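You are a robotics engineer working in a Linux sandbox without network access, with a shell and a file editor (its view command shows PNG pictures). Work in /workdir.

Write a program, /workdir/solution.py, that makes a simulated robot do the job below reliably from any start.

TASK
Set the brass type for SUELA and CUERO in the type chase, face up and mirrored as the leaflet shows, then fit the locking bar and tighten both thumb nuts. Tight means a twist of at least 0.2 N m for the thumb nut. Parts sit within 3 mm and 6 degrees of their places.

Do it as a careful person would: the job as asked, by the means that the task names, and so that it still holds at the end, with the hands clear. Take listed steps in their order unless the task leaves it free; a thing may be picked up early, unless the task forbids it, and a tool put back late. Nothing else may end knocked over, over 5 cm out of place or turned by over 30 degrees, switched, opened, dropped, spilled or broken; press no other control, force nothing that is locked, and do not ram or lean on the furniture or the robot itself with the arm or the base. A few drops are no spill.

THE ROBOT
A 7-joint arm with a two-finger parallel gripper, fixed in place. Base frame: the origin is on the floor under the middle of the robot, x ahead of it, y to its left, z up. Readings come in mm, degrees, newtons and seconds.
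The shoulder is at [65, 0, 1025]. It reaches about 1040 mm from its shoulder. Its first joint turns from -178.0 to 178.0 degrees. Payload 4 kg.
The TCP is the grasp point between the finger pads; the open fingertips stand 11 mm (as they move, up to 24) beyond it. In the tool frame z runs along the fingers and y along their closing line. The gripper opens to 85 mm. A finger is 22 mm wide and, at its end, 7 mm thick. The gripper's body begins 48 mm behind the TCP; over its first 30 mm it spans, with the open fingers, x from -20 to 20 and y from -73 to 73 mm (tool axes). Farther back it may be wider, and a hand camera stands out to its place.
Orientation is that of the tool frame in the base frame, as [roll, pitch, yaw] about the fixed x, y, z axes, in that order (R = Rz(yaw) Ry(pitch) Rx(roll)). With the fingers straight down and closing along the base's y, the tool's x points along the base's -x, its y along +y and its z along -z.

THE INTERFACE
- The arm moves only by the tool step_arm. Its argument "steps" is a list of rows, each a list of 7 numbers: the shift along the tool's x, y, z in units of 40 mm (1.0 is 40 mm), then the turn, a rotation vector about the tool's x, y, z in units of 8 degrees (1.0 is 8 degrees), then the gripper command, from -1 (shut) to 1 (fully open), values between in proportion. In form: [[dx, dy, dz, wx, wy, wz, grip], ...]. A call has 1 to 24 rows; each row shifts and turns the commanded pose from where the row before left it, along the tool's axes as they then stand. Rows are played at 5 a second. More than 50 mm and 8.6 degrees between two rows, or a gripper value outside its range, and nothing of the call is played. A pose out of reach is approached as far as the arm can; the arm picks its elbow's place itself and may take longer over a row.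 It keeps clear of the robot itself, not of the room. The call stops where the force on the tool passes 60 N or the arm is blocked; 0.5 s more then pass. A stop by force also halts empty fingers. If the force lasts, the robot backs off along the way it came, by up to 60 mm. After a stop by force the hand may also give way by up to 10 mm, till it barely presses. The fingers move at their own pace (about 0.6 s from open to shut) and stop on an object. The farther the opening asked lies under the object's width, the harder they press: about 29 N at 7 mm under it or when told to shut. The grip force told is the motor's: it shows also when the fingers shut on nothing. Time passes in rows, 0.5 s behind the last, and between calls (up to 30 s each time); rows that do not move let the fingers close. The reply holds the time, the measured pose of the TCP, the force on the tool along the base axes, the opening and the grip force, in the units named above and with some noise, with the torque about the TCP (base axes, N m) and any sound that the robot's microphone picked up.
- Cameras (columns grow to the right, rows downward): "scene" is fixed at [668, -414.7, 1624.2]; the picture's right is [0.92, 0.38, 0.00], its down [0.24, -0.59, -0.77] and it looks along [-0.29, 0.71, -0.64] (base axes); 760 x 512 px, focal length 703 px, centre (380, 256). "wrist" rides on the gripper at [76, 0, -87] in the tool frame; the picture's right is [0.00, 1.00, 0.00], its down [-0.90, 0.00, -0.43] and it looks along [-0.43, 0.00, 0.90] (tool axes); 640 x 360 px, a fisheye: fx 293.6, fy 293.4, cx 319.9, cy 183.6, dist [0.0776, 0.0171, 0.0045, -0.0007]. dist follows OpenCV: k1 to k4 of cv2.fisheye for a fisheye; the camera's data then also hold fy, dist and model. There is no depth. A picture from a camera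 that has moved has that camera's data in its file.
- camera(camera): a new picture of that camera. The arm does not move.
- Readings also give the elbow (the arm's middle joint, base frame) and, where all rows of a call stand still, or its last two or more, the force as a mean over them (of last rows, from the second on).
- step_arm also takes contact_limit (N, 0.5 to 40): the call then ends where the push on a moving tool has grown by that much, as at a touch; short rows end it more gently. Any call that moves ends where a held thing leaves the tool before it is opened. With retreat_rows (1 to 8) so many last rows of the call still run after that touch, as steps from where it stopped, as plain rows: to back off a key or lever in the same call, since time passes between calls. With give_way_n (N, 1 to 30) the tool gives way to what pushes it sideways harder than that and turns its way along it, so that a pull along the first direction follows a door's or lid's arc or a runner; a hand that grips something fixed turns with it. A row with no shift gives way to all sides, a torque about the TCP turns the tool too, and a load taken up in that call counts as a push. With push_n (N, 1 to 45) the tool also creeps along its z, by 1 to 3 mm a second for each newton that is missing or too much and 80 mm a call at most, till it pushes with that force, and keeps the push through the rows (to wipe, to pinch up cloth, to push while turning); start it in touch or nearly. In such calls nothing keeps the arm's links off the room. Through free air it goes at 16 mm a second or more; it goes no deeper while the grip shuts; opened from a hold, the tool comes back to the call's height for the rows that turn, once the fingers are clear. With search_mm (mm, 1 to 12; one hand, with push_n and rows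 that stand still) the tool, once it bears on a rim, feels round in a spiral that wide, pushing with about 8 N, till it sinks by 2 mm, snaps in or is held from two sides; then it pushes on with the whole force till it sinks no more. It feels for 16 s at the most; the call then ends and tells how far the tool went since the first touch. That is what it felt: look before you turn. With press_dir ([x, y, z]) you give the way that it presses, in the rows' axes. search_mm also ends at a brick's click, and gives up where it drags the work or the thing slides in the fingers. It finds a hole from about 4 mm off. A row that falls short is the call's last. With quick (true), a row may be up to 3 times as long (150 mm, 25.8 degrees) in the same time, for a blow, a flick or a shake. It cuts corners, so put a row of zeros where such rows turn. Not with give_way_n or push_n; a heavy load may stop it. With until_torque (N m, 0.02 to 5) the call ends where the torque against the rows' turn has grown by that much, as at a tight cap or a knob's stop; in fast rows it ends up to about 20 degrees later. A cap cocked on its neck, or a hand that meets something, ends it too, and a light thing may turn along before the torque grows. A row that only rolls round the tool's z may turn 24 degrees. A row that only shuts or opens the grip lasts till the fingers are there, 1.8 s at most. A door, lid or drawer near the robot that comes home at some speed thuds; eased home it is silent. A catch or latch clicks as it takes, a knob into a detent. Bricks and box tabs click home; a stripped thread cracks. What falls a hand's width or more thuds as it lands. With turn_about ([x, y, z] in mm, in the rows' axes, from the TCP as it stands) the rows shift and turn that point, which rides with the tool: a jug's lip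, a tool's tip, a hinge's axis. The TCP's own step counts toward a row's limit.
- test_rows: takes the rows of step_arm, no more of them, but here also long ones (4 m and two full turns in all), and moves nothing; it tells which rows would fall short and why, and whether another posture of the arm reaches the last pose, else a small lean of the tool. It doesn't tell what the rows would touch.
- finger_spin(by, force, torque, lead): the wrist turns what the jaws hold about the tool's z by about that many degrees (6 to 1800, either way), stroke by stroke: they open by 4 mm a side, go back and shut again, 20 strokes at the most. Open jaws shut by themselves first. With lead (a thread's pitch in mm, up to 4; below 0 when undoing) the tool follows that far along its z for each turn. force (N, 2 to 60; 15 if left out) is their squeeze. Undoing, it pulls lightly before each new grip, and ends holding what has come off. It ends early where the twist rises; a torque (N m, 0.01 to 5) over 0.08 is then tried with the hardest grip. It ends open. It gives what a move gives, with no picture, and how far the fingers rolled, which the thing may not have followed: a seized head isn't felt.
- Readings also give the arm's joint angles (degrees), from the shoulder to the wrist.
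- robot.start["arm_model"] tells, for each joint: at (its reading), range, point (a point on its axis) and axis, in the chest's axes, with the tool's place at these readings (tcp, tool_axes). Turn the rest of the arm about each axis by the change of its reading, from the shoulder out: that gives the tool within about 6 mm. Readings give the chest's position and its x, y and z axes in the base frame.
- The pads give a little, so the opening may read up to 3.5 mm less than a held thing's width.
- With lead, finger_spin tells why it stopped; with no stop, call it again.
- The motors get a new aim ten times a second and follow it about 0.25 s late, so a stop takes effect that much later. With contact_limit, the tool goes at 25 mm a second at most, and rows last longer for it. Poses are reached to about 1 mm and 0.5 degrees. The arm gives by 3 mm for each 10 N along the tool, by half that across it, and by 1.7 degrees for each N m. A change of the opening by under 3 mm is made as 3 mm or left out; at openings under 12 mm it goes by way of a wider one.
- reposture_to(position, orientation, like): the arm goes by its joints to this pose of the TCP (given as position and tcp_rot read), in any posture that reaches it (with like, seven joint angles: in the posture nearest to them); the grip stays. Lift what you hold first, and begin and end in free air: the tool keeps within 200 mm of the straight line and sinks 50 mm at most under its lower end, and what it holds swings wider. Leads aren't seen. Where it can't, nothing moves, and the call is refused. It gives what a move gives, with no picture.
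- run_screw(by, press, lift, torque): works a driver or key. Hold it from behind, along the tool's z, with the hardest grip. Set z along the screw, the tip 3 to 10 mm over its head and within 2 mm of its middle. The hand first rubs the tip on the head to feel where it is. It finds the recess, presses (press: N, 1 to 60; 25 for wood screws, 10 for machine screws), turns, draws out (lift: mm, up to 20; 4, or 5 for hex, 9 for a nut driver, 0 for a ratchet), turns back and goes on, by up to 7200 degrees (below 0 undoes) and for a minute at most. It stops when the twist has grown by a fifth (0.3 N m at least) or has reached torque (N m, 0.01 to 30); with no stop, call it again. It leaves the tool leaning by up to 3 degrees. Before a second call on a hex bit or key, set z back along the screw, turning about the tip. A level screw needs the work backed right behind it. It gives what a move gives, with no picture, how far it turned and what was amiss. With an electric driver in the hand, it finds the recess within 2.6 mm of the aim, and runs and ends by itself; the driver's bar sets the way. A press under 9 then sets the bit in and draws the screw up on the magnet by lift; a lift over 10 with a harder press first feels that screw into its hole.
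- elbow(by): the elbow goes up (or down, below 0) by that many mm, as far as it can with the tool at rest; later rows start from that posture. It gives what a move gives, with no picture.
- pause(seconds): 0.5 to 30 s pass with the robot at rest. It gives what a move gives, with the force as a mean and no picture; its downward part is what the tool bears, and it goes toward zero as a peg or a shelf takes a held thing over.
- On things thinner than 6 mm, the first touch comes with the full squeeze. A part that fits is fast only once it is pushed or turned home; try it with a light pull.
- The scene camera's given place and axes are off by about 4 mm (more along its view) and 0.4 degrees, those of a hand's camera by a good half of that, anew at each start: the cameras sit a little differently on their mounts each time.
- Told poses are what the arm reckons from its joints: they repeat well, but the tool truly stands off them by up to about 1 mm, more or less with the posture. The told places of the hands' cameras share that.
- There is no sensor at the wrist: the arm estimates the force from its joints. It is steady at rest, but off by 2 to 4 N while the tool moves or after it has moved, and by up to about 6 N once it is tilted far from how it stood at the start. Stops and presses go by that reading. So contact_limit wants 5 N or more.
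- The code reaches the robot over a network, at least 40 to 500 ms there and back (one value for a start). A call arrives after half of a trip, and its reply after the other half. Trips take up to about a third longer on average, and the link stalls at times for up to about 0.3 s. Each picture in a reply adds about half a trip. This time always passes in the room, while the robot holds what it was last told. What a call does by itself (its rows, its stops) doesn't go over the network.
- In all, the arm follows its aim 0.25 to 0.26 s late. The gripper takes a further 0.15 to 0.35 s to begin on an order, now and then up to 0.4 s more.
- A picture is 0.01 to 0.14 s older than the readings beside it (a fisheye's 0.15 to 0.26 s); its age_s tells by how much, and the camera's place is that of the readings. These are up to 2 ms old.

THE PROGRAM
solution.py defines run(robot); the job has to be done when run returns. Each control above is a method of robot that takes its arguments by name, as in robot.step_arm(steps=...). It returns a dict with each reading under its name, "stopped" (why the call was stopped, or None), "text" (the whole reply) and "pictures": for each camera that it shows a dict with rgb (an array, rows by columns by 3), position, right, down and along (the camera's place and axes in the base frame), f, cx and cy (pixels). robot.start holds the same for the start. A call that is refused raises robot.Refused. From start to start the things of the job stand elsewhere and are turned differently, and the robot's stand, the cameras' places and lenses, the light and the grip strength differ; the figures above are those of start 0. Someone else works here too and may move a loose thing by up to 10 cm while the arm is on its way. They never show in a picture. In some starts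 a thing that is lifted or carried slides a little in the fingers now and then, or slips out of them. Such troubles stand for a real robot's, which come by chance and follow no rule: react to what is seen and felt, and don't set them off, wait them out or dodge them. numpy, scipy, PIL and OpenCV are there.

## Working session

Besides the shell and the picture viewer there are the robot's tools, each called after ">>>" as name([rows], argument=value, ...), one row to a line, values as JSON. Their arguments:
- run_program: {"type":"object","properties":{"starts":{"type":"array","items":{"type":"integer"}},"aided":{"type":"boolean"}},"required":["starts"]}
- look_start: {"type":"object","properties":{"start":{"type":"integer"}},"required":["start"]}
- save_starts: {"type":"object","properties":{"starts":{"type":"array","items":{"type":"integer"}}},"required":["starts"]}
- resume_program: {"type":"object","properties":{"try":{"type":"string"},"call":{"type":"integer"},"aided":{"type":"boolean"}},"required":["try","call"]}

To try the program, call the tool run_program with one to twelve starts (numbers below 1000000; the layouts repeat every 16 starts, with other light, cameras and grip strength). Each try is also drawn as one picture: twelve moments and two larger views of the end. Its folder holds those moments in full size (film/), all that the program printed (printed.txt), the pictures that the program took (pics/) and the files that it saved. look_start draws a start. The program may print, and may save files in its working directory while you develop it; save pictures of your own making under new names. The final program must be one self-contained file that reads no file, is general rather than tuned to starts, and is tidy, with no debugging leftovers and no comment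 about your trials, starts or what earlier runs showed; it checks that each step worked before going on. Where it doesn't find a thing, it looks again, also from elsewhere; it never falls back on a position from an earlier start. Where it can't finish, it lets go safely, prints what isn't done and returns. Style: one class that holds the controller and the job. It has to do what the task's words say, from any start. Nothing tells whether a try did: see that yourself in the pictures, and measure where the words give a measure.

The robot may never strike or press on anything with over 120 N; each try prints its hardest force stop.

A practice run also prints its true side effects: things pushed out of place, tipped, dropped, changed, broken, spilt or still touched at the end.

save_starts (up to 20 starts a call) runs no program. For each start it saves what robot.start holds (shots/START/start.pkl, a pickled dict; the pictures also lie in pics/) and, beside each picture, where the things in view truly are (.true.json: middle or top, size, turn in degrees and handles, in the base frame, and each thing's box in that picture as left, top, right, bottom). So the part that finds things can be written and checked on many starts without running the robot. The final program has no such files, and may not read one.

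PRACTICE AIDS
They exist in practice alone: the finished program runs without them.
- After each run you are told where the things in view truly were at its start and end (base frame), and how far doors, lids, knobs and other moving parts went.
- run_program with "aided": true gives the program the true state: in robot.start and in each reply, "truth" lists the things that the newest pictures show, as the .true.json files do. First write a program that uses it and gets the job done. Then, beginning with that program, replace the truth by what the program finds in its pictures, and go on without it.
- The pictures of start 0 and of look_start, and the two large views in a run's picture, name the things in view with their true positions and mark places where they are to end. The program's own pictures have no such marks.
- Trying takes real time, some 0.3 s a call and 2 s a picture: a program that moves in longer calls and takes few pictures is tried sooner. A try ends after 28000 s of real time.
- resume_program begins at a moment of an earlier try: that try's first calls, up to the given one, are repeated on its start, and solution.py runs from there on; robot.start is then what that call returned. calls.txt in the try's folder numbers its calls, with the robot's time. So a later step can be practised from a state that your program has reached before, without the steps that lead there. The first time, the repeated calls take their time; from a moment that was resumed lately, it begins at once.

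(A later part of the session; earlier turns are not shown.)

```bash
cd /workdir && sed -n 420,900p solution.py
```

```text
        shapes = np.linalg.qr(np.stack([top + .25 * (1 - top - beyond), beyond + 1e-3 * window], 2))[0]
        cuts = np.lib.stride_tricks.sliding_window_view(profiles.mean(2), len(window), axis=1)
        spread = cuts.var(2) * len(window)
        score = (spread - (cuts ** 2).sum(2) + ((cuts @ shapes) ** 2).sum(2)) / (spread + 9 * len(window))
        seen = np.isfinite(score).all(1) & ~self.hidden(view, points, view.fingers + boxes)
        score = np.nan_to_num(score)
        peak = score.argmax(1).clip(1, score.shape[1] - 2)
        before, best, after = (score[np.arange(len(peak)), peak + k] for k in (-1, 0, 1))
        shift = (peak + np.clip(.5 * (before - after) / (before - 2 * best + after - 1e-9), -1, 1)) * .25 - reach
        return pixels + shift[:, None] * across, across, seen & (best > .55) & (abs(shift) < reach - .3), seen

    @staticmethod
    def shifted(thing, motion):
        return Record(kind=thing.kind, p=thing.p + motion[:3], R=turn(motion[3:], 1) @ thing.R)

    def fit_outline(self, views, thing, reaches=(6, 4, 2, 2), freedom=ON_LEVEL, boxes=(), calibrate=False):
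        """Fit a thing's pose to its edges, and the camera's mount with it if asked.

        The result's score is the share of the edges in sight that lie where they should."""
        points, free = self.outlines[thing.kind][:, :3], len(freedom)
        values = np.r_[np.zeros(free), self.mount if calibrate else []]
        leeway = np.r_[np.full(free, 30), MOUNT_LEEWAY if calibrate else []]

        def misses(trial):
            posed = self.shifted(thing, trial[:free] @ freedom)
            placed = posed.p + points @ posed.R.T
            seeing = [self.mounted(view, trial[free:]) if calibrate else view for view in views]
            return np.concatenate([((self.project(view, placed) - pixels) * across).sum(1)[found]
                                   for view, (pixels, across, found, _) in zip(seeing, edges)])

        def costs(trial):
            miss, scale = misses(trial), .2 * reach
            return np.r_[np.sign(miss) * scale * np.sqrt(np.log1p((miss / scale) ** 2)), trial / leeway]

        for reach in reaches:
            now = self.shifted(thing, values[:free] @ freedom)
            edges = [self.find_edges(view, now, reach, list(boxes)) for view in views]
            values = least_squares(costs, values, max_nfev=30).x
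        result = self.shifted(thing, values[:free] @ freedom)
        result.score = (abs(misses(values)) < 1).sum() / max(sum(seen.sum() for *_, seen in edges), len(points) / 3)
        result.mount = values[free:]
        return result

    # ------------------------------------------------------------------ type: by a drawing of the block

    @staticmethod
    def draw_glyph(strokes):
        """The distance from the mirrored glyph's edge, ten cells to the millimetre."""
        sheet = np.full((301, 301), 255, np.uint8)
        lines = [np.int32(np.rint((np.array(stroke) * [-10, 10] + 150) * 8)) for stroke in strokes]
        cv2.polylines(sheet, lines, False, 0, shift=3)
        return cv2.distanceTransform(sheet, cv2.DIST_L2, cv2.DIST_MASK_PRECISE) / 10 - STROKE

    def glyph_distance(self, char, points):
        cells = [points[..., 1] * 10 + 150, points[..., 0] * 10 + 150]
        return ndimage.map_coordinates(self.glyphs[char], cells, order=1, mode="nearest")

    def draw_block(self, block, eye, axes, rays, blur):
        """How much of each ray falls on the stroke, its flank, the block's three near faces and the ground."""
        def cover(corners):
            hull = corners[cv2.convexHull(np.float32(corners), returnPoints=False)[:, 0]]
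            normals = (np.roll(hull, -1, 0) - hull)[:, ::-1] * [1, -1]
            normals /= np.linalg.norm(normals, axis=1, keepdims=True) + 1e-9
            return ndtr(((normals * hull).sum(1) - rays[:, :2] @ normals.T).min(1) / blur)

        size = SIZE[block.kind]
        corners = (block.p + (CORNERS * (size - RELIEF * Z) - RELIEF / 2 * Z) @ block.R.T - eye) @ axes
        corners = corners[:, :2] / corners[:, 2:] * rays[0, 2]
        eye, local = (eye - block.p) @ block.R, rays @ axes.T @ block.R
        facing = abs(eye) > size / 2
        body = cover(corners)
        faces = np.array([cover(corners[CORNERS[:, k] * eye[k] >= 0]) * facing[k] for k in range(3)])
        faces *= body / (faces.sum(0) + 1e-6)
        depths = [self.glyph_distance(block.kind, eye + local * (size[2] / 2 - down - eye[2]) / local[:, 2:])
                  for down in (0, RELIEF / 2, RELIEF)]
        stroke, raised = (ndtr(-depth / blur) * (eye[2] > size[2] / 2) for depth in (depths[0], np.min(depths, 0)))
        return np.column_stack([stroke, raised - stroke, *(faces * (1 - raised)), (1 - body) * (1 - raised)])

    def fit_blocks(self, view, guesses, freedom=ON_LEVEL * [1, 1, 1, 4, 4, 4], boxes=(), face_only=False):
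        """Fit guessed blocks to the same patch of a picture, each region with a free colour; the best comes first."""
        if not guesses:
            return []
        middle = np.mean([guess.p for guess in guesses], 0)
        distance, forward = np.linalg.norm(middle - view.p), unit(middle - view.p)
        right = unit(np.cross(view.R[:, 1], forward))
        axes = np.column_stack([right, np.cross(forward, right), forward])
        pixel = distance / view.focal[0]
        rays = lattice(24, max(pixel, .5)) + distance * Z
        colours, rays = self.sample(view, view.p + rays @ axes.T).reshape(-1, 3), rays.reshape(-1, 3)
        drawings = np.array([self.draw_block(guess, view.p, axes, rays, 2) for guess in guesses])
        inside = drawings[..., [0, 1, 4]].sum(2).max(0) > .5 if face_only else drawings[..., 5].min(0) < .93
        use = inside & np.isfinite(colours[:, 0])
        use &= ~self.hidden(view, view.p + rays @ axes.T, view.fingers + list(boxes), .8)
        if use.sum() < .6 * inside.sum():
            return []
        rays, colours = rays[use], np.sqrt(colours[use] + 4)
        mean = colours.mean(0)
        spread = np.linalg.norm(colours - mean)
        colours = (colours - mean) / spread

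        def misses(block):
            regions = self.draw_block(block, view.p, axes, rays, max(.95 * pixel, .35))
            regions = np.c_[regions, regions[:, :1] * rays[:, :2] / 10, regions[:, 5:] * rays[:, :2] / 10]
            shades = np.linalg.solve(regions.T @ regions + .5 * np.eye(10), regions.T @ colours)
            miss = (colours - regions @ shades).ravel()
            block.score, block.contrast = 1 - miss @ miss, np.mean(spread * (shades[0] - shades[4]) / mean)
            return miss

        def descend(block):
            miss = misses(block)
            for _ in range(10):
                slopes = np.column_stack([(misses(self.shifted(block, .1 * way)) - miss) / .1 for way in freedom])
                step = -np.linalg.lstsq(slopes, miss, rcond=None)[0].clip(-1.5, 1.5)
                for stride in (2, 1, .4):
                    trial = self.shifted(block, stride * step @ freedom)
                    trial_miss = misses(trial)
                    if trial.score > block.score:
                        block, miss = trial, trial_miss
                        break
                if block is not trial or abs(step).max() < .02:
                    break
            return block

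        return sorted((descend(self.shifted(guess, np.zeros(6))) for guess in guesses), key=lambda b: -b.score)

    def guess_type(self, view, spot, radius):
        """Rough poses of the letters that an upright block near a spot may be."""
        grid, face, best = lattice(12 + radius, .7), lattice(9.8, .7), {}
        stencils = {char: np.float32(ndtr(-self.glyph_distance(char, face[:, abs(face[0, :, 0]) <= width / 2]) / .7))
                    for char, width in WIDTH.items()}
        for yaw in range(0, 360, 6):
            R = turn(Z, yaw)
            red, _, blue = np.nan_to_num(self.sample(view, spot + grid @ R.T)).transpose(2, 0, 1)
            for (cue, patch), char in itertools.product(enumerate((blue, red - .75 * blue)), WIDTH):
                _, score, _, cell = cv2.minMaxLoc(cv2.matchTemplate(patch, stencils[char], cv2.TM_CCOEFF_NORMED))
                if (cue, char) not in best or score > best[cue, char].score:
                    top = spot + R @ grid[tuple(np.add(cell[::-1], np.array(stencils[char].shape) // 2))]
                    best[cue, char] = Record(kind=char, p=top - SIZE[char][2] / 2 * Z, R=R, score=score)
        guesses = []
        for guess in sorted(best.values(), key=lambda guess: -guess.score):
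            if len(guesses) < 6 and not any(guess.kind == other.kind and np.linalg.norm(guess.p - other.p) < 2
                                            and guess.R[:, 0] @ other.R[:, 0] > .95 for other in guesses):
                guesses.append(guess)
        for char, swing in (("O", 90), ("A", 120), ("A", -120)):
            guesses += [self.shifted(guess, np.r_[0, 0, 0, 0, 0, swing]) for guess in guesses if guess.kind == char][:1]
        return guesses

    def read_type(self, view, spot, radius=9, expected=()):
        """The upright letter whose face lies near a spot, or None; an expected letter wins a near tie."""
        fits = self.fit_blocks(view, self.guess_type(view, spot, radius) + list(expected))
        faces = self.fit_blocks(view, fits, face_only=True)
        faces.sort(key=lambda fit: -fit.score - .03 * any(fit.kind == block.kind for block in expected))
        fits = self.fit_blocks(view, faces[:1])
        faces = self.fit_blocks(view, fits, face_only=True)
        if not faces or faces[0].contrast < LEAST_CONTRAST:
            return None
        block = fits[0]
        block.score = (block.score + faces[0].score) / 2
        outline = self.rate([view], [self.slopes(view, block.kind)], block.kind, block.p[None], block.R[None])[0]
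        return block if block.score > .65 and outline > 30 else None

    def brass_spots(self, view, middle, half):
        """The faces of the brass-coloured blocks that may stand round a place."""
        grid = at_height(middle, self.level + 7) + lattice(half, 1.5)
        tint = self.tint(view, grid)
        shade = cv2.GaussianBlur(np.float32(np.clip(brass(tint), 0, .6) * (tint[..., 0] > -1.7)), (0, 0), 4)
        shade = ndimage.white_tophat(shade, 27)
        return grid[(shade == ndimage.maximum_filter(shade, 11)) & (shade > .06)] + (SIZE["S"][2] - 7) * Z

    # ------------------------------------------------------------------ parts in any pose: by their silhouettes

    @staticmethod
    def draw_solid(kind):
        """Pieces of a part's edges, as rows of: middle, stretch, and the normals of the faces left and right."""
        top = SIZE[kind][2] / 2
        prisms = [(CORNERS[[0, 4, 6, 2]] * SIZE[kind] * [1, 1, 0], -top, top)]
        if kind == "nut":
            prisms = [(ring(13, 14), COLLAR - top, top), (ring(6.2, 6), -top, COLLAR - top)]
        pieces = []
        for corners, low, high in prisms:
            sides = np.roll(corners, -1, 0) - corners
            normals = unit(np.cross(sides, Z))
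            for corner, side, normal, before in zip(corners, sides, normals, np.roll(normals, 1, 0)):
                for z, edge, left, right in ((high, side, Z, normal), (low, side, normal, -Z),
                                             (low, (high - low) * Z, before, normal)):
                    count = max(1, round(np.linalg.norm(edge) / (8 if kind == "bar" else 4.5)))
                    pieces += [(corner + z * Z + edge * (k + .5) / count, edge / count, left, right)
                               for k in range(count)]
        return np.array(pieces)

    def slopes(self, view, kind, boxes=()):
        """Per pixel, the slope toward a kind's colour and the run of any edge; blank where known things are."""
        mask = np.ones(view.rgb.shape[:2], np.uint8)
        if kind not in WIDTH:
            cells = self.map_cells()
            near_chase = (abs((cells - self.in_chase(0, -35, 0)) @ self.chase.R) < [125, 105, 30]).all(-1)
            floor = ndimage.binary_erosion(self.bench | near_chase, iterations=2)
            borders = cv2.findContours(np.uint8(floor), cv2.RETR_LIST, cv2.CHAIN_APPROX_NONE)[0]
            mask = cv2.fillPoly(0 * mask, [np.int32(self.project(view, cells[line[:, 0, 1], line[:, 0, 0]]))
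                                           for line in borders], 1)
            outline = self.outlines["chase"]
            points = np.vstack([outline[:, :3], outline[:, :3] - outline[:, 6:] * Z])
            along = 4 * np.tile(np.cross(outline[:, 3:6], Z), (2, 1))
            dashes = self.chase.p + np.stack([points - along, points + along], 1) @ self.chase.R.T
            cv2.polylines(mask, np.int32(np.rint(self.project(view, dashes))), False, 0, 3)
            boxes = [*boxes, self.handle()]
        for p, R, size in view.fingers + list(boxes):
            cv2.fillConvexPoly(mask, cv2.convexHull(np.int32(self.project(view, p + (CORNERS * (size + 2)) @ R.T))), 0)
        tint = np.log((cv2.GaussianBlur(view.rgb, (0, 0), .7) + 12) / (self.white[view.name] + 12))
        light, layers = tint.mean(2), []
        colour = brass(tint) if kind in WIDTH else -light * (kind == "nut")
        for layer, scale, power in ((colour, .08, 1), (light, .04, 2)):
            down, right = np.gradient(layer)
            strength, angle = np.tanh(np.hypot(right, down) / scale) * mask, power * np.arctan2(down, right)
            layers += [strength * np.cos(angle), strength * np.sin(angle)]
        return np.float32(np.dstack(layers))

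    def rate(self, views, slopes, kind, p, R):
        """For many poses of a part, how many millimetres of its edges the pictures bear out."""
        solid, total = self.solids[kind], 0
        points, stretch, left, right = (solid[:, k] @ R.transpose(0, 2, 1) for k in range(4))
        points, sharp = points + p[:, None], (solid[:, 2] * solid[:, 3]).sum(1) < .3
        for view, slope in zip(views, slopes):
            start, end = self.project(view, points - stretch / 2), self.project(view, points + stretch / 2)
            dx, dy = np.moveaxis(end - start, -1, 0)
            sx, sy, cos, sin = np.moveaxis(cv2.remap(slope, np.float32(start + end) / 2, None, cv2.INTER_LINEAR), -1, 0)
            one, other = (((view.p - points) * normal).sum(-1) > 0 for normal in (left, right))
            inward = (sx * dy - sy * dx) * (1. * one - other)
            lines = (cos * (dy ** 2 - dx ** 2) - 2 * sin * dx * dy) / (np.hypot(dx, dy) + 1e-6)
            lines *= np.where(sharp, one | other, one ^ other) * (1 if kind == "bar" else .3)
            total = total + (inward + lines).sum(1) * np.linalg.norm(view.p - p, axis=1) / view.focal[0]
        return total / len(views)

    def scatter(self, kind, places):
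        """Poses in which a part may have come to rest at some places."""
        count = len(places)
        angles = self.random.uniform(-180, 180, (count, 3)) * [1, .08 if kind == "bar" else .5, 1]
        heights = self.level + self.random.uniform(4, 44, (count, 1)) * Z
        return places * [1, 1, 0] + heights * Z, Rotation.from_euler("xyz", angles, degrees=True).as_matrix()

    def search_pose(self, views, slopes, kind, spot):
        """The pose of a part near a spot that fits several views best, sought from coarse to fine."""
        p, R = self.scatter(kind, spot + self.random.normal(0, 16 if kind == "bar" else 6, (3000, 3)))
        levers = np.maximum(np.roll(SIZE[kind], 1), np.roll(SIZE[kind], 2)) / 3
        for blur, keep in ((6, 250), (4, 120), (2.5, 50), (1.5, 16), (.8, 4)):
            blurred = [cv2.GaussianBlur(slope, (0, 0), blur) for slope in slopes]
            score = self.rate(views, blurred, kind, p, R)
            for _ in range(14):
                best = np.argsort(-score)[:keep]
                p, R, score = p[best], R[best], score[best]
                copies = max(1, 200 // keep)
                steps = self.random.normal(0, blur, (keep * copies, 6))
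                steps *= self.random.uniform(.1, .5, (len(steps), 1)) * (self.random.random(steps.shape) < .6)
                trial_p = np.repeat(p, copies, 0) + steps[:, :3]
                trial_R = np.repeat(R, copies, 0) @ Rotation.from_rotvec(steps[:, 3:] / levers).as_matrix()
                trial = self.rate(views, blurred, kind, trial_p, trial_R)
                best = trial.reshape(keep, copies).argmax(1) + np.arange(keep) * copies
                better = trial[best] > score
                p[better], R[better], score[better] = (each[best[better]] for each in (trial_p, trial_R, trial))
        best = score.argmax()
        fit = Record(kind=kind, p=p[best], R=R[best], score=score[best], stands=False)
        if kind in WIDTH:
            fit.score *= self.brassiness(views, fit)
        return fit

    def brassiness(self, views, block):
        """How brass-coloured a block's body is in most of the views that show it; about 1 for type."""
        points, shades = block.p + (np.vstack([.6 * CORNERS, .3 * CORNERS]) * SIZE[block.kind]) @ block.R.T, []
        for view in views:
            colours = self.sample(view, points[None])[0]
            seen = np.isfinite(colours[:, 0]) & ~self.hidden(view, points, view.fingers)
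            if seen.any():
                shades.append(brass(np.log((colours[seen] + 6) / (self.white[view.name] + 6))).mean())
        return np.median(shades or 0) / .35

    def turn_to_face(self, views, block):
        """Give a block's z to the side that shows a glyph or, if none does, to the side least seen."""
        marks = []
        for side in SIDES:
            size, R = abs(side.T) @ SIZE[block.kind], block.R @ side
            view = max(views, key=lambda view: unit(view.p - block.p) @ R[:, 2])
            facing = unit(view.p - block.p) @ R[:, 2]
            points = block.p + (lattice(.36, .018) * size + (size[2] / 2 - .7) * Z) @ R.T
            red = np.log(cv2.GaussianBlur(self.sample(view, points)[..., 0], (0, 0), 1) + 10)
            pattern = np.nan_to_num((red - cv2.GaussianBlur(red, (0, 0), 8)).std()) * (facing > .15)
            marks.append((max(pattern, .11), -facing))
        block.R = block.R @ SIDES[marks.index(max(marks))]

    # ------------------------------------------------------------------ finding the work

    def in_chase(self, x, y, over_plate):
        return self.chase.p + self.chase.R @ [x, y, SIZE["chase"][2] / 2 + over_plate]

    def handle(self):
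        """The box of the chase's handle."""
        return self.in_chase(0, -84, -8), self.chase.R, np.array([20, 88, 22])

    def boxes(self):
        """The boxes of what is held and of the parts in the chase."""
        boxes = [(self.chase.p + self.chase.R @ part.p, self.chase.R, SIZE[part.kind]) for part in self.fitted]
        if self.held:
            boxes.append((self.p + self.R @ self.held.p, self.R @ self.held.R, SIZE[self.held.kind]))
        return boxes

    def along_rows(self, p):
        """The hand's axes along the chase's rows at a place, the nearer way round first."""
        ways = [hand_axes(bearing(self.chase.R[:, 0]) + flip) for flip in (0, 180)]
        twist = self.wrist(self.aim, self.aim_R)[1]
        return sorted(ways, key=lambda R: (abs(self.wrist(p, R)[1]) > 140, abs(self.wrist(p, R)[1] - twist)))

    def within_reach(self, p):
        """The nearest place to p at its height that the upright hand reaches, clear of what stands behind the work."""
        p = p - max(0, self.overhang(p) + 25 - (p[2] - self.level - CARRY) / 2) * self.back
        arm = at_height(p - SHOULDER, 0)
        most = np.sqrt((REACH - 15) ** 2 - (p[2] + TOOL_LENGTH - SHOULDER[2]) ** 2)
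        return at_height(SHOULDER + unit(arm) * np.clip(np.linalg.norm(arm), 300, most), p[2])

    def spot_chase(self, view):
        """The chase anywhere in a picture, or None."""
        middle = view.p + view.R[:, 2] * (self.level - view.p[2]) / view.R[2, 2]
        self.chase = self.chase or Record(p=middle, R=np.eye(3))
        fit = self.fit_outline([view], self.search_outline(view, "chase", middle, 450)[0], (6, 4, 3, 2))
        return fit if fit.score > .35 else None

    def find_chase(self):
        """Find the chase roughly; where the scene camera does not show it, look from elsewhere."""
        view = self.make_view(self.robot.start["pictures"]["scene"], "scene")
        found = self.spot_chase(view)
        for swing in (35, -70, 35):
            if found:
                break
            spin = turn(Z, swing)
            self.travel(SHOULDER + spin @ (self.aim - SHOULDER), hand_axes(bearing(self.aim - SHOULDER) + swing))
            view = self.look("scene")
            found = self.spot_chase(view) or self.spot_chase(self.look())
        if not found:
            raise RuntimeError("the chase was not found")
        self.chase, self.map_middle, self.back, self.bench = found, found.p, found.R[:, 1], False
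        self.map_bench(view)

    def chase_near(self, view, half, freedom):
        """The best fit of the chase round its last known place."""
        fits = [self.fit_outline([view], guess, (8, 6, 4, 2, 2), freedom, self.boxes()[len(self.fitted):])
                for guess in self.search_outline(view, "chase", self.chase.p, half, 2)]
        return max(fits, key=lambda fit: fit.score)

    def locate_chase(self, freedom=ON_LEVEL):
        """Look at the chase from well above, wherever it has got to."""
        for attempt in range(4):
            above = self.within_reach(self.in_chase(0, 0, 170))
            self.travel(above, self.along_rows(above)[attempt % 2])
            fit = self.chase_near(self.look(), 250, freedom)
            if fit.score > .35:
                self.chase = fit
                return
            self.chase = self.spot_chase(self.look("scene")) or self.chase
        raise RuntimeError("the chase was not found again")

    def calibrate(self):
        """Feel the chase's height, then fit its pose and the wrist camera's mount to views from three sides."""
        self.mount = np.zeros(6)
        self.locate_chase(AT_ANY_LEVEL)
        twist, first = self.wrist(self.aim, self.aim_R)[1], bearing(self.aim_R[:, 0])
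        views = []
        for swing, shift in ((0, (-45, 20)), (0, (25, -20)), (90, (-20, 30)), (180, (25, -20)), (180, (-45, 20))):
            R = hand_axes(first - np.sign(twist) * swing)
            self.travel(self.in_chase(0, 0, 78) + R[:, :2] @ shift, R)
            views.append(self.look())
        self.gap = 0
        self.travel(self.in_chase(0, 0, TIP + 22), R)
        if not self.feel(self.in_chase(0, 0, TIP - 22), limit=5):
            raise RuntimeError("the chase was not felt")
        self.level = self.p[2] - TIP - SIZE["chase"][2]
        self.rise()
        # A camera that sits off its place sees the chase shifted one way from one side, the other way from the other.
        one, other = (self.chase_near(view, 150, AT_ANY_LEVEL).p for view in (views[1], views[3]))
        self.chase.p = at_height((one + other) / 2, self.level + SIZE["chase"][2] / 2)
        self.mount[:3] = (self.chase.p - one) @ views[1].told_R
        fit = self.fit_outline([self.mounted(view, self.mount) for view in views], self.chase, (8, 6, 4, 2, 2),
                               calibrate=True)
        if fit.score < .5:
            raise RuntimeError("the views of the chase disagree")
        self.chase, self.mount = fit, fit.mount

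    def check_chase(self, view):
        """Bring the chase's pose up to date from a close view."""
        still, moved = (self.fit_outline([view], self.chase, reaches, boxes=self.boxes())
                        for reaches in ((2, 2), (6, 4, 2, 2)))
        fit = moved if moved.score > still.score + .05 else still
        if fit.score < .45:
            return False
        self.chase = fit
        return True

    def in_range(self, points, margin):
        """Which points lie on the bench or, in front of the leaflet, within a margin of it."""
        return self.on_map(self.off_bench, points) < np.where(self.overhang(points) < 0, margin, 25)

    def scan(self, view):
        """The parts that seem to stand about in a view from above; the plain ones show well and are on the bench."""
        self.map_bench(view)
        middle, found = view.p + view.R[:, 2] * (self.level - view.p[2]) / view.R[2, 2], []
        for spot in self.brass_spots(view, middle, 380):
            if unit(view.p - spot)[2] > .62 and self.in_range(spot, 130):
                found += filter(None, [self.read_type(view, spot)])
        for kind, count in (("bar", 5), ("nut", 5)):
            fits = [self.fit_outline([view], guess, (4, 2, 2))
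                    for guess in self.search_outline(view, kind, middle, 380, count)]
            found += [fit for fit in fits if fit.score > .5]
        for thing in found:
            thing.plain = thing.score > (.85 if thing.kind in WIDTH else .6) and self.in_range(thing.p, 25)[0]
            thing.stands, thing.sure, thing.clearness = True, False, thing.score + unit(view.p - thing.p)[2]
        return [thing for thing in found if self.in_range(thing.p, 130) and not self.among(thing, self.mirages)
                and (abs((thing.p - self.chase.p) @ self.chase.R) > SIZE["chase"] / 2)[:2].any()]

    @staticmethod
    def among(thing, others, within=8):
        return any(other.kind == thing.kind and np.linalg.norm(other.p - thing.p) < within for other in others)

    def survey(self, close):
        """Add to the list of loose parts, from places high over the bench or, closely, from more and lower ones."""
        self.rise()
        self.grip(85)
        # The camera looks back from the hand's heading: first toward the end of the bench that is harder to reach.
        R = sorted(self.along_rows(self.chase.p), key=lambda R: R[:, 0] @ (self.chase.p - SHOULDER))[close]
        way = np.sign(R[:, 0] @ self.chase.R[:, 0])
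        places = [(way * x, 0) for x in (-270, -110, 50, 210)]
        if close:
            places = [(way * x, y) for y, order in ((-130, 1), (60, -1)) for x in range(-310, 260, 110)[::order]]
        views, found = [], list(self.loose)
        for x, y in places:
            self.travel(self.within_reach(at_height(self.in_chase(x, y, 0), self.level + (160 if close else 230))), R)
            views.append(self.look())
            found += self.scan(views[-1])
        self.loose = []
        for thing in sorted(found, key=lambda thing: (not thing.plain, -thing.clearness)):
            apart = all(np.linalg.norm(thing.p - other.p) > (60 if thing.kind == other.kind == "bar" else 14)
                        for other in self.loose)
            if apart and (thing.plain or thing.kind in self.missing()):
                self.loose.append(thing)
        return views

    def missing(self):
        return PARTS - Counter(part.kind for part in self.loose + self.fitted)

    def known_boxes(self):
        return self.boxes() + [(thing.p, thing.R, SIZE[thing.kind]) for thing in self.loose]

    def suspects(self, views):
        """Where the missing parts may lie, the likeliest first."""
        places = (self.map_middle + lattice(380, 7)).reshape(-1, 3)
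        places, found = places[self.in_range(places, 60)], []
        for kind in {"C" if kind in WIDTH else kind for kind in self.missing()}:
            slopes = [self.slopes(view, kind, self.known_boxes()) for view in views]
            p, R = self.scatter(kind, places)
            score = self.rate(views, [cv2.GaussianBlur(slope, (0, 0), 4) for slope in slopes], kind, p, R)
            for _ in range(5):
                spot = p[score.argmax()]
                score[np.linalg.norm((p - spot)[:, :2], axis=1) < 15 + SIZE[kind][0] / 3] = -np.inf
                fit = self.search_pose(views, slopes, kind, spot)
                found += [] if self.among(fit, found) else [fit]
        found = [fit for fit in found if fit.score > self.least_score(fit.kind) / 5]
        return sorted(found, key=lambda fit: -fit.score / self.least_score(fit.kind))[:4]

    @staticmethod
    def least_score(kind):
        """How much of its silhouette a part shows in close views."""
        return {"bar": 270, "nut": 40}.get(kind, 28)

    def recognise(self, view, thing, expected=()):
        """What a close view shows at a standing thing's place, or None."""
        if thing.kind in WIDTH:
            return self.read_type(view, thing.p + SIZE[thing.kind][2] / 2 * Z, 12, expected)
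        fit = self.fit_outline([view], thing, (12, 8, 4, 2, 2))
        return fit if fit.score > .5 else None

    def confirm(self, views, thing, least):
        """The standing part that so many views agree on near a thing's place, or None."""
        readings = sorted(filter(None, (self.recognise(view, thing) for view in views)), key=lambda seen: -seen.score)
        for seen in readings:
            places = [other.p for other in readings if self.among(other, [seen], 2.5)]
```

```bash
cd /workdir && sed -n 900,1444p solution.py
```

```text
            places = [other.p for other in readings if self.among(other, [seen], 2.5)]
            if len(places) >= least:
                return Record(kind=seen.kind, p=np.mean(places, 0), R=seen.R, stands=True)
        return None

    def examine(self, thing):
        """See from four sides how a part lies near its supposed place; None if nothing like it is there."""
        self.rise()
        self.grip(85)
        views, way = [], np.sign(self.wrist(self.aim, self.aim_R)[1]) or 1
        for swing, side in ((90, -85), (90, 85), (-90, -85), (-90, 85)):
            R = hand_axes(bearing(thing.p - SHOULDER) + way * swing)
            self.travel(self.within_reach(at_height(thing.p + side * R[:, 1], self.level + CARRY)), R)
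            views.append(self.look())
        if thing.stands and (standing := self.confirm(views, thing, 3)):
            return standing
        slopes = [self.slopes(view, thing.kind, self.known_boxes()) for view in views]
        shapes = ["L", "C", "A"] if thing.kind in WIDTH else [thing.kind]   # a narrow, a middling and a wide block
        fit = max((self.search_pose(views, slopes, kind, thing.p) for kind in shapes), key=lambda fit: fit.score)
        if fit.score < self.least_score(fit.kind):
            return None
        if fit.kind in WIDTH:
            self.turn_to_face(views, fit)
        elif fit.kind == "bar" and fit.R[2, 2] < 0:
            fit.R = fit.R @ turn(X, 180)
        elif fit.kind == "nut" and abs(fit.R[2, 2]) > .9:
            # A flat nut's collar hardly shows, but the height of its disc tells whether the collar is under it.
            disc = fit.p + COLLAR / 2 * fit.R[:, 2]
            if disc[2] < self.level + SIZE["nut"][2]:
                fit.R = turn(X, 180 * (disc[2] < self.level + SIZE["nut"][2] / 2))
                fit.p = disc - COLLAR / 2 * fit.R[:, 2]
        height = self.level + SIZE[fit.kind][2] / 2
        fit.stands = fit.R[2, 2] > .99 and abs(fit.R[2, 0]) * SIZE[fit.kind][0] < 5 and abs(fit.p[2] - height) < 3
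        if fit.stands:
            fit.p, fit.R = at_height(fit.p, height), turn(Z, bearing(fit.R[:, 0]))
        return self.confirm(views, fit, 1) if fit.stands and fit.kind in WIDTH else fit

    # ------------------------------------------------------------------ taking and putting down

    def clearance(self, p, R, width, thing):
        """The least distance from the hand, as it opens and shuts round a thing, to all else."""
        finger = [(x, width / 2 + y, TIP - back) for x in (-11, -4, 4, 11) for y, back in FINGER]
        body = itertools.product((-42, -20, 0, 20, 42, 65, 92), (0, 20, 40), (-80, -105, -130))
        half = np.array([*finger, *body])
        points = p + np.vstack([half, half * [1, -1, 1]]) @ R.T
        boxes = [(other.p, other.R, SIZE[other.kind]) for other in self.loose + [self.chase] if other is not thing]
        boxes += [(self.chase.p + self.chase.R @ part.p, self.chase.R, SIZE[part.kind]) for part in self.fitted]
        boxes += [(self.in_chase(x, 0, STUD_HEIGHT / 2), self.chase.R, (9, 9, STUD_HEIGHT)) for x in (-STUD_X, STUD_X)]
        middles, axes, sizes = map(np.array, zip(self.handle(), *boxes))
        return (abs((points - middles[:, None]) @ axes) - sizes[:, None] / 2).max(2).min()

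    def hand_cost(self, p, R, width, thing=None):
        """How awkward a pose of the hand at the bench is; infinite where the arm does not get there."""
        twist = self.wrist(p, R)[1]
        if not self.reachable(p, R):
            return np.inf
        sides = p + np.array([[96, 0, -87], [0, 60, -60], [0, -60, -60], [0, 0, -260]]) @ R.T
        return (abs(twist - self.wrist(self.aim, self.aim_R)[1]) / 100 + 3 * max(0, self.overhang(sides).max() - 25)
                + 20 * max(0, 3 - self.clearance(p, R, width, thing)))

    @staticmethod
    def best_rest(kind, R):
        """For a thing with these axes in the hand: how near to upright it can be set down, and at which pitch."""
        rests = [(round(up @ R[:, 2]), np.degrees(np.arctan2(up[0], -up[2])))
                 for axis, size in zip(R.T, SIZE[kind]) for up in (axis, -axis) if abs(up[1]) < .5 and size < 30]
        return max(((upright, pitch) for upright, pitch in rests if min(PITCHES) - 4 < pitch < max(PITCHES) + 4),
                   key=lambda rest: (rest[0], -abs(rest[1])), default=(-9, 0))

    def stances(self, thing):
        """The ways to set the hand square to a thing, with the cost of each."""
        size = SIZE[thing.kind]
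        frames = [turn(Z, swing) for swing in range(0, 360, 15 if thing.kind == "nut" else 90)] + [*SIDES[[1, 3]]]
        for frame, pitch in itertools.product(frames, PITCHES):
            by_rim = thing.kind == "nut" and abs(frame[2, 1]) < .5
            across, width = thing.R @ frame[:, 1], size[0] if by_rim else abs(frame[:, 1]) @ size
            if abs(across[2]) > .6 or width > 30:
                continue
            down = unit(across[2] * across - Z)
            square = np.column_stack([np.cross(across, down), across, down]) @ turn(Y, pitch)
            held_R = square.T @ thing.R @ (frame if by_rim else np.eye(3))
            final = thing.stands and pitch == 0 and abs(held_R[1, 1]) > .9
            if final and thing.kind != "nut":
                final = self.reachable(self.chase.p, self.chase.R @ held_R.T)
            upright, _ = self.best_rest(thing.kind, held_R)
            cost = 30 * (not final) + 60 * (1 - upright) + .3 * abs(pitch) + 70 * abs(across[2])
            yield Record(square=square, held_R=held_R, width=width, final=final, cost=cost)

    def plan_grasp(self, thing):
        """The best grasp that the arm reaches and that keeps clear of other things.

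        A final grasp is one in which the thing can go straight to the chase."""
        size, best = SIZE[thing.kind], Record(cost=np.inf)
        height, stride = abs(thing.R[2]) @ size, 22 if thing.kind == "bar" else 4.5
        variants = sorted((.2 * roll ** 2 + 3 * abs(steps) + 2.5 * lift, roll, steps, lift) for roll, steps, lift
                          in itertools.product((0, -4, 4, -8, 8), range(-2, 3), (0, 3, 6, 9, 12, 15)))
        for stance in sorted(self.stances(thing), key=lambda stance: stance.cost):
            for cost, roll, steps, lift in variants:
                if stance.cost + cost >= best.cost:
                    break
                R, final = stance.square @ turn(X, roll), stance.final and not steps and not lift
                corner = 11 * abs(R[2, 0]) + (stance.width / 2 + 13) * abs(R[2, 1])
                middle, over_foot = thing.p, lift + (2 if thing.kind == "bar" else 4)
                if thing.kind == "bar":
                    middle, height = thing.p + steps * stride * thing.R[:, 0], abs(thing.R[2, 1:]) @ size[1:]
                elif final and thing.kind in WIDTH:
                    # The fingers stay over the pocket's rim, and behind the side that will meet the last letter set.
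                    middle, over_foot = thing.p - thing.R[:, 0] * (12.5 - size[0] / 2), max(12 - corner, over_foot)
                else:
                    middle = thing.p + steps * stride * unit(at_height(R[:, 0], 0))
                if over_foot > height - 5:
                    continue
                p = middle + (over_foot + corner - height / 2) * Z - TIP * R[:, 2]
                cost += stance.cost + 30 * (stance.final and not final) + self.hand_cost(p, R, stance.width, thing)
                cost += 25 * sum(np.linalg.norm(p - old.p) < 12 and np.trace(R.T @ old.R) > 2.8 for old in self.missed)
                if cost < best.cost:
                    best = Record(p=p, R=R, held_R=stance.held_R, width=stance.width, final=final, cost=cost)
        return best

    def unlist(self, thing):
        self.loose = [other for other in self.loose if other is not thing]

    def grasp_for(self, thing):
        grasp = self.plan_grasp(thing)
        if grasp.cost == np.inf:
            raise RuntimeError(f"{thing.kind} is out of reach")
        return grasp

    def pick(self, thing):
        """Look closely at a thing that stands on the bench, and take it."""
        for _ in range(3):
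            grasp = self.grasp_for(thing)
            self.gap = grasp.width + 18
            self.travel(grasp.p - 55 * grasp.R[:, 2], grasp.R)
            seen = self.recognise(self.look(), thing, [thing])
            if not seen or seen.kind != thing.kind:
                self.unlist(thing)
                seen = self.examine(thing)
                if seen and seen.stands and seen.kind == thing.kind:
                    return self.take(seen)
                self.mirages.append(thing)
                raise RuntimeError(f"{thing.kind} is not where it was seen")
            if seen.kind in "SO" and seen.R[:, 0] @ thing.R[:, 0] < 0:
                seen.R = seen.R @ turn(Z, 180)
            seen.R = thing.R if seen.kind == "nut" else seen.R
            steady = np.linalg.norm(seen.p - thing.p) < 8 and seen.R[:, 0] @ thing.R[:, 0] > .98
            thing.p, thing.R = seen.p, seen.R
            if steady:
                return self.take(thing)
        raise RuntimeError(f"{thing.kind} does not keep its place")

    def take(self, thing):
        """Shut the fingers on a thing whose pose has just been seen."""
        grasp = self.grasp_for(thing)
        self.unlist(thing)
        self.missed.append(grasp)
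        self.gap, self.handled = grasp.width + 9, True
        self.travel(grasp.p + 28 * Z, grasp.R)
        if self.feel(grasp.p, step=3, limit=9) and np.linalg.norm(self.p - grasp.p) > (2.5 if thing.stands else 5):
            raise RuntimeError(f"the fingers met something on their way round {thing.kind}")
        self.grip(0)
        width = self.reply["opening"]
        if width < 5 or abs(width - grasp.width) > (2.5 if thing.stands else 7 if thing.kind == "nut" else 5):
            self.grip(max(width, grasp.width) + 9)
            raise RuntimeError(f"the fingers missed {thing.kind}")
        self.missed.pop()
        self.held = Record(kind=thing.kind, p=(thing.p - self.p) @ self.R * [1, 0, 1], R=grasp.held_R,
                           width=width, final=grasp.final)
        self.lift()

    def lift(self):
        """Lift the held thing over its neighbours and on, away from the bench's edge if that is near."""
        places = self.aim + np.vstack([0 * Z, ring(40, 12)])
        room = self.on_map(2.5 * ndimage.distance_transform_edt(self.off_bench == 0), places)
        if room[0] < 60:
            self.glide(self.aim + 30 * Z, step=15)
            self.glide(at_height(places[room.argmax()], self.level + CARRY), step=15)
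        self.rise()

    def hand_for(self, p, R):
        """The hand's pose that puts the held thing at a pose."""
        hand = R @ self.held.R.T
        return p - hand @ self.held.p, hand

    def let_go(self):
        width, self.held = self.held.width, None
        self.grip(width + 6)
        self.rise()

    def park(self):
        """Put the held thing down, as near to upright as can be, on a bare spot where it is easy to take again."""
        self.rise()
        room = 2.5 * ndimage.distance_transform_edt(self.bare_bench(self.look("scene")))
        held, size, here = self.held, SIZE[self.held.kind], self.aim + self.aim_R @ self.held.p
        upright, pitch = self.best_rest(held.kind, held.R)
        # A bar that would stand on its edge is leant over so far that it settles on its broad side.
        leans = [turn(X, lean) for lean in ((38, -38) if held.kind == "bar" and not upright else (0,))]
        lying = hand_axes(bearing(self.aim_R[:, 0]), pitch) @ held.R
        options = []
        for p in (at_height(self.map_middle, self.level + abs(lying[2]) @ size / 2) + lattice(300, 20)).reshape(-1, 3):
            for extra in range(-100, 101, 25) if 340 < np.hypot(*(p - SHOULDER)[:2]) < 660 else ():
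                R = turn(Z, bearing(p - SHOULDER) - bearing(here - SHOULDER) + extra) @ lying
                space = self.on_map(room, p + np.outer(np.linspace(-.5, .5, 7) * size[0], R[:, 0])).min()
                swing = self.wrist(*self.hand_for(p, R))[1] - self.wrist(self.aim, self.aim_R)[1]
                if space > 20 and abs(swing) < 140:
                    cost = np.linalg.norm(p - here) + abs(extra) / 2 + 3 * max(0, self.overhang(p) + 100)
                    option = Record(kind=held.kind, p=p, R=R, stands=upright == 1)
                    options.append((cost / 8 + 2 * max(0, 50 - space), option))
        least, parked = np.inf, None
        for (cost, option), lean in itertools.product(sorted(options, key=lambda option: option[0])[:600], leans):
            pose = self.hand_for(option.p, option.R @ lean)
            cost += self.hand_cost(*pose, held.width)
            if cost < least - 15 and (cost := cost + self.plan_grasp(option).cost) < least:
                least, parked, (goal, hand) = cost, option, pose
        if not parked:
            raise RuntimeError(f"there is no room to put {held.kind} down")
        self.glide(at_height(goal, self.level + CARRY), hand)
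        self.glide(goal + 30 * Z, step=12)
        self.feel(goal - 10 * Z, step=2)
        self.let_go()
        return parked

    def list_as_standing(self, thing):
        thing.stands, thing.sure, thing.plain, thing.clearness = True, True, True, np.inf
        self.loose.append(thing)

    def stand_up(self, thing):
        """Bring a part that lies anyhow to stand on the bench; tell whether one was there."""
        self.unlist(thing)
        for turns in range(7):
            seen = self.examine(thing)
            if not seen:
                return turns > 0
            if seen.stands:
                self.list_as_standing(seen)
                return True
            self.take(seen)
            thing = self.park()
        raise RuntimeError(f"{thing.kind} could not be stood up")

    def take_stock(self):
        """Find all loose parts anew, stand up those that have fallen, and see that the set letters are in place."""
        before, self.loose, close = [thing for thing in self.loose if thing.sure], [], False
        for _ in range(8):
            views = self.survey(close)
            self.loose += [thing for thing in before
                           if thing.kind in self.missing() and not self.among(thing, self.loose)]
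            for thing in self.loose:
                thing.sure = thing.sure or thing.plain and not self.handled or self.among(thing, before)
                if thing.sure:
                    self.bench |= (abs((self.map_cells() - thing.p) @ thing.R) < SIZE[thing.kind] / 2 + 20).all(-1)
            doubtful = [thing for thing in self.loose if not thing.sure]
            for thing in doubtful:
                if not self.stand_up(thing):
                    self.mirages.append(thing)
            if self.missing() and (self.handled or close) and any(map(self.stand_up, self.suspects(views))):
                continue
            if not self.review_rows():
                continue
            if not self.missing():
                return
            if close:
                break
            close = True
        raise RuntimeError("not found: " + ", ".join(self.missing().elements()))

    def fetch(self, kind):
        """Take a part in a grasp fit for the chase, by way of a nearer spot if need be."""
        things = [thing for thing in self.loose if thing.kind == kind]
        if not things:
            raise RuntimeError(f"no {kind} is known to be left")
        thing = min(things, key=lambda thing: self.plan_grasp(thing).cost)
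        for _ in range(4):
            self.pick(thing)
            if self.held.final:
                return
            thing = self.park()
            self.list_as_standing(thing)
        raise RuntimeError(f"{kind} could not be taken upright")

    # ------------------------------------------------------------------ the job

    def held_for(self, x, y, bottom, swing=0):
        """The hand's pose with the held part at a place in the chase, its underside that far over the plate."""
        middle = self.in_chase(x, y, bottom + SIZE[self.held.kind][2] / 2)
        return self.hand_for(middle, self.chase.R @ turn(Z, swing))

    def underside(self):
        """How far the held part's underside is over the plate."""
        return (self.p + self.R @ self.held.p)[2] - SIZE[self.held.kind][2] / 2 - self.in_chase(0, 0, 0)[2]

    def held_pose(self):
        return Record(kind=self.held.kind, p=self.p + self.R @ self.held.p, R=self.R @ self.held.R)

    def hover(self, x, y, swing=0):
        """Bring the held part over a place in the chase, and see where the chase is now."""
        for _ in range(3):
            self.travel(*self.held_for(x, y, 34, swing))
            view = self.look()
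            if self.check_chase(view):
                return view
            self.locate_chase()
        raise RuntimeError("the chase is not where it was seen")

    def lower(self, x, y, rim, bottom, swing=0):
        """Lower the held part to just over a rim, aim anew and go on down; tell whether it touched."""
        p, R = self.held_for(x, y, rim + 1.5, swing)
        if self.feel(p, R):
            return True
        return self.feel(self.held_for(x, y, bottom, swing)[0] + at_height(p - self.p, 0), step=1.2)

    def letters_in(self, row):
        return [part for part in self.fitted if part.row is row]

    def seated(self, view, part):
        """Whether a view shows a letter face up on its pocket's floor; notes its place along the row."""
        block = Record(kind=part.kind, p=self.chase.p + self.chase.R @ part.p, R=self.chase.R)
        for fit in self.fit_blocks(view, [block], face_only=True):
            x, y, _ = (fit.p - self.chase.p) @ self.chase.R
            leeway = 1.8 if len(self.letters_in(part.row)) == len(part.row.word) - 1 else 4
            if (fit.score > .7 and abs(y - part.row.y) < 2 and abs(x - part.packed) < leeway
                    and abs(turn_between(block.R, fit.R)[2]) < 6):
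                part.p[0] = x
                return True
        return False

    def look_at_letter(self, part):
        """Whether a set letter is seated, as seen from either end of its row."""
        for R in self.along_rows(self.chase.p):
            self.rise()
            self.grip(50)
            self.travel(at_height(self.in_chase(part.packed, part.row.y, 0), self.level + CARRY) - 20 * R[:, 0], R)
            view = self.look()
            if self.check_chase(view) and self.seated(view, part):
                return True
        return False

    def review_rows(self):
        """Tell whether the open end of each row is in order; a letter that is not counts as loose again."""
        ends = [] if any(part.kind == "bar" for part in self.fitted) else [self.letters_in(row)[-1:] for row in ROWS]
        unseated = [part for part in itertools.chain(*ends) if not self.look_at_letter(part)]
        self.fitted = [part for part in self.fitted if all(part is not other for other in unseated)]
        return not unseated

    def set_letter(self, row):
        """Set the next letter of a row: into the pocket, along it up to its neighbour, and down."""
        before = self.letters_in(row)
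        char = row.word[len(before)]
        half, tops = WIDTH[char] / 2, SIZE[char][2] - POCKET_DEPTH
        end = before[-1].p[0] - WIDTH[before[-1].kind] / 2 if before else row.half
        packed = row.half - sum(WIDTH[part.kind] for part in before) - half
        entry = end - half - min(4, (end + row.half) / 2 - half)
        self.fetch(char)
        view = self.hover(entry - 5, row.y)
        fits = self.fit_blocks(view, [self.held_pose()], np.array([[*self.R[:, 0], 0, 0, 0]]))
        shift = (fits[0].p - self.held_pose().p) @ self.R[:, 0] if fits else np.inf
        if abs(shift) > 4 or fits[0].score < .45:
            raise RuntimeError(f"{char} has shifted in the fingers")
        self.held.p[0] += shift
        sight = self.held.p - self.eye
        self.glide(*self.held_for(entry, row.y, tops + 10), step=6)
        for along, across in ((0, 0), (0, .6), (0, -.6), (.9, 0), (.9, .6), (.9, -.6), (-.9, 0), (0, 1.2), (0, -1.2)):
            if not self.lower(entry + along, row.y + across, 0, -POCKET_DEPTH - 7):
                raise RuntimeError(f"{char} touches nothing in its pocket")
            # The picture cannot tell a slide along its line of sight; the height of the touch can.
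            surface = tops if self.underside() > tops - 2 else 0 if self.underside() > -1.5 else -POCKET_DEPTH
            slide = self.underside() - surface
            if 1 < abs(slide) < 6.5:
                self.held.p = self.held.p + slide * sight / sight[2]
            if surface < 0:
                break
            entry -= surface == tops
            self.glide(self.aim + 4 * Z, step=4)
        else:
            raise RuntimeError(f"{char} does not go into its pocket")
        place = entry + along
        if len(before) < len(row.word) - 1:
            place = packed
            self.glide(self.aim + 1.5 * Z)
            self.feel(self.held_for(packed + .3, row.y + across, 1.2 - POCKET_DEPTH)[0], limit=12)
            self.feel(self.aim - 4 * Z, step=1, limit=5)
        part = Record(kind=char, row=row, packed=packed,
                      p=np.array([place, row.y, (SIZE["chase"][2] + SIZE[char][2]) / 2 - POCKET_DEPTH]))
        self.fitted.append(part)
        self.let_go()
        view = self.look()
        if not (self.check_chase(view) and self.seated(view, part) or self.look_at_letter(part)):
            self.fitted.pop()
            raise RuntimeError(f"{char} is not seated")

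    def press_on(self, x, height):
        """How far over a height the shut fingers touch, on the line between the rows."""
        p = self.in_chase(x, 0, height + TIP)
        self.rise()
        self.grip(0)
        self.travel(p + 17 * Z, self.along_rows(p)[0])
        self.feel(p - 4 * Z)
        excess = self.p[2] - p[2]
        self.rise()
        return excess

    def fit_bar(self):
        """Thread the bar on both studs and let it down between the rows."""
        self.fetch("bar")
        way = self.along_rows(self.chase.p)[0][:, 0] @ self.chase.R[:, 0]
        swing = 0 if self.held.R[0, 0] * way > 0 else 180
        view = self.hover(20 * way, 0, swing)
        slides = np.c_[self.R.T[[0, 2]], np.zeros((2, 3))]
        fit = self.fit_outline([view], self.held_pose(), (10, 6, 4, 2, 2), slides)
        if fit.score > .4:
            self.held.p = (fit.p - self.p) @ self.R
        lowest = SIZE["S"][2] - POCKET_DEPTH + 1 - (self.held.p[2] + SIZE["bar"][2] / 2 - TIP)
        self.glide(*self.held_for(0, 0, STUD_HEIGHT + 8, swing), step=6)
        for along, across in ((0, 0), (0, 1), (0, -1), (1, 0), (-1, 0), (2, 0), (-2, 0)):
            if not self.lower(along, across, STUD_HEIGHT, lowest, swing) or self.underside() < STUD_HEIGHT - 4:
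                break
            self.glide(self.aim + 4 * Z, step=4)
        else:
            raise RuntimeError("the bar does not go onto its studs")
        self.let_go()
        if not any(max([abs(self.press_on(x, SIZE["bar"][2])) for x in (-58, 58)]) < 2 for _ in range(2)):
            raise RuntimeError("the bar does not lie on the plate")
        self.fitted.append(Record(kind="bar", row=None, p=(SIZE["chase"] + SIZE["bar"]) * Z / 2))

    def place_nut(self, x):
        """Put a thumb nut on a stud."""
        self.fetch("nut")
        hand = self.along_rows(self.in_chase(x, 0, 0))[0]
        self.held.R = hand.T @ self.chase.R
        self.hover(x - 35 * hand[:, 0] @ self.chase.R[:, 0], 0)
        self.glide(*self.held_for(x, 0, STUD_HEIGHT + 12), step=12)
        self.lower(x, 0, STUD_HEIGHT, STUD_HEIGHT - 10)
        if self.underside() > STUD_HEIGHT - 3:
            self.play([(self.aim, self.aim_R)] * 3, push_n=8, search_mm=4)
        if self.underside() > STUD_HEIGHT - 2:
            raise RuntimeError("the nut does not go onto its stud")
        self.let_go()
        height = (SIZE["chase"][2] + SIZE["nut"][2]) / 2 + SIZE["bar"][2]
        self.fitted.append(Record(kind="nut", row=None, p=np.array([x, 0, height]), tight=False, tries=0))

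    def stroke(self, p, R, degrees, step, twist):
        """Take the nut anew at a pose and turn it; tell whether it resisted with a twist, and the angle turned."""
        self.grip(38)
        self.roll(min(0, wrap(bearing(self.aim_R[:, 0]) - bearing(R[:, 0]) + 90) - 90))
        self.glide(p, R)
        self.grip(0)
        if abs(self.reply["opening"] - SIZE["nut"][0]) > 2.5:
            self.grip(38)
            raise RuntimeError("the fingers missed the nut")
        resisted = self.roll(degrees, step, until_torque=twist)
        return resisted, wrap(bearing(R[:, 0]) - bearing(self.R[:, 0]))

    def screw_down(self, x, gap):
        """Turn a nut down by a gap and on till the hand stalls or slips; tell whether it then resists the twist."""
        p = self.in_chase(x, 0, SIZE["bar"][2] + COLLAR + .5 + TIP)
        self.grip(38)
        self.travel(p + 22 * Z, hand_axes(bearing(p - SHOULDER)))
        self.roll(-85)
        R = hand_axes(bearing(p - SHOULDER) + 85)
        if self.feel(p, R, step=3, limit=12) and self.p[2] > p[2] + 4:
            raise RuntimeError("the fingers met something on their way round the nut")
        left, stalls = 360 * (gap / THREAD + .8), 0
        while left > 0 and stalls < 3:
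            _, turned = self.stroke(p, R, 170, 22, MOST_TWIST)
            left, stalls = left - turned, stalls + 1 if turned < 60 else 0
        # The arm's sense of twist is rough, so it is asked several times, each over more than a facet of the rim.
        proven = sum(self.stroke(p, R, 38, 3, TWIST)[0] for _ in range(5)) >= 3
        self.grip(38)
        return proven

    def tighten(self, nut):
        """Screw a nut down till it resists the twist asked for and is felt to sit on the bar."""
        x, proven = nut.p[0], False
        nut.tries += 1
        R = self.along_rows(self.in_chase(x, 0, 0))[0]
        self.rise()
        self.grip(38)
        self.travel(at_height(self.in_chase(x, 0, 0), self.level + CARRY) - 35 * R[:, 0], R)
        if not self.check_chase(self.look()):
            self.locate_chase()
        for rounds_left in (3, 2, 1, 0):
            gap = self.press_on(x, SIZE["bar"][2] + SIZE["nut"][2])
            if not -1.3 < gap < 10:
                self.fitted = [part for part in self.fitted if part is not nut]
                raise RuntimeError("the nut is not on its stud")
            nut.tight = proven and gap < .8
            if nut.tight:
                return
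            proven = rounds_left and self.screw_down(x, gap)
        raise RuntimeError("the nut does not get tight")

    def steps_left(self):
        """What is still to do, in its order: a name, a method and its arguments for each step."""
        steps = [(f"{char} of {row.word}", self.set_letter, row)
                 for row in ROWS for char in row.word[len(self.letters_in(row)):]]
        if all(part.kind != "bar" for part in self.fitted):
            steps.append(("the locking bar", self.fit_bar))
        nuts = sorted((part for part in self.fitted if part.kind == "nut"), key=lambda nut: nut.tries)
        steps += [("a thumb nut", self.place_nut, x) for x in (STUD_X, -STUD_X) if all(nut.p[0] != x for nut in nuts)]
        return steps + [("tightening a thumb nut", self.tighten, nut) for nut in nuts if not nut.tight]

    def free_hand(self):
        """Put down whatever is held and get clear of the bench."""
        for _ in range(3):
            try:
                if self.held and self.held.final:
                    self.list_as_standing(self.park())
                elif self.held:
                    self.park()
                self.rise()
                return self.grip(50)
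            except (RuntimeError, self.robot.Refused) as trouble:
                print(f"While freeing the hand: {trouble}")

    def work(self):
        """Go through the steps; after any trouble, free the hand and take stock before going on."""
        measured, in_order, fewest, failures = False, False, np.inf, 0
        while self.steps_left() and failures < 7:
            try:
                if not measured:
                    self.find_chase()
                    self.calibrate()
                    measured = True
                elif not in_order:
                    self.locate_chase()
                if not in_order:
                    self.take_stock()
                    in_order = True
                _, step, *arguments = self.steps_left()[0]
                step(*arguments)
            except (RuntimeError, self.robot.Refused) as trouble:
                print(f"Trouble: {trouble}")
                in_order, failures = False, failures + 1
                self.free_hand()
            if len(self.steps_left()) < fewest:
                fewest, failures = len(self.steps_left()), 0
        try:
            self.glide(self.within_reach(at_height(self.aim, max(self.aim[2], self.level + 200))))
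        except (RuntimeError, self.robot.Refused) as trouble:
            print(f"While drawing back: {trouble}")
        left = [step[0] for step in self.steps_left()]
        print("Not done: " + ", ".join(left) if left else "The job is done.")


def run(robot):
    TypeSetter(robot).work()
```

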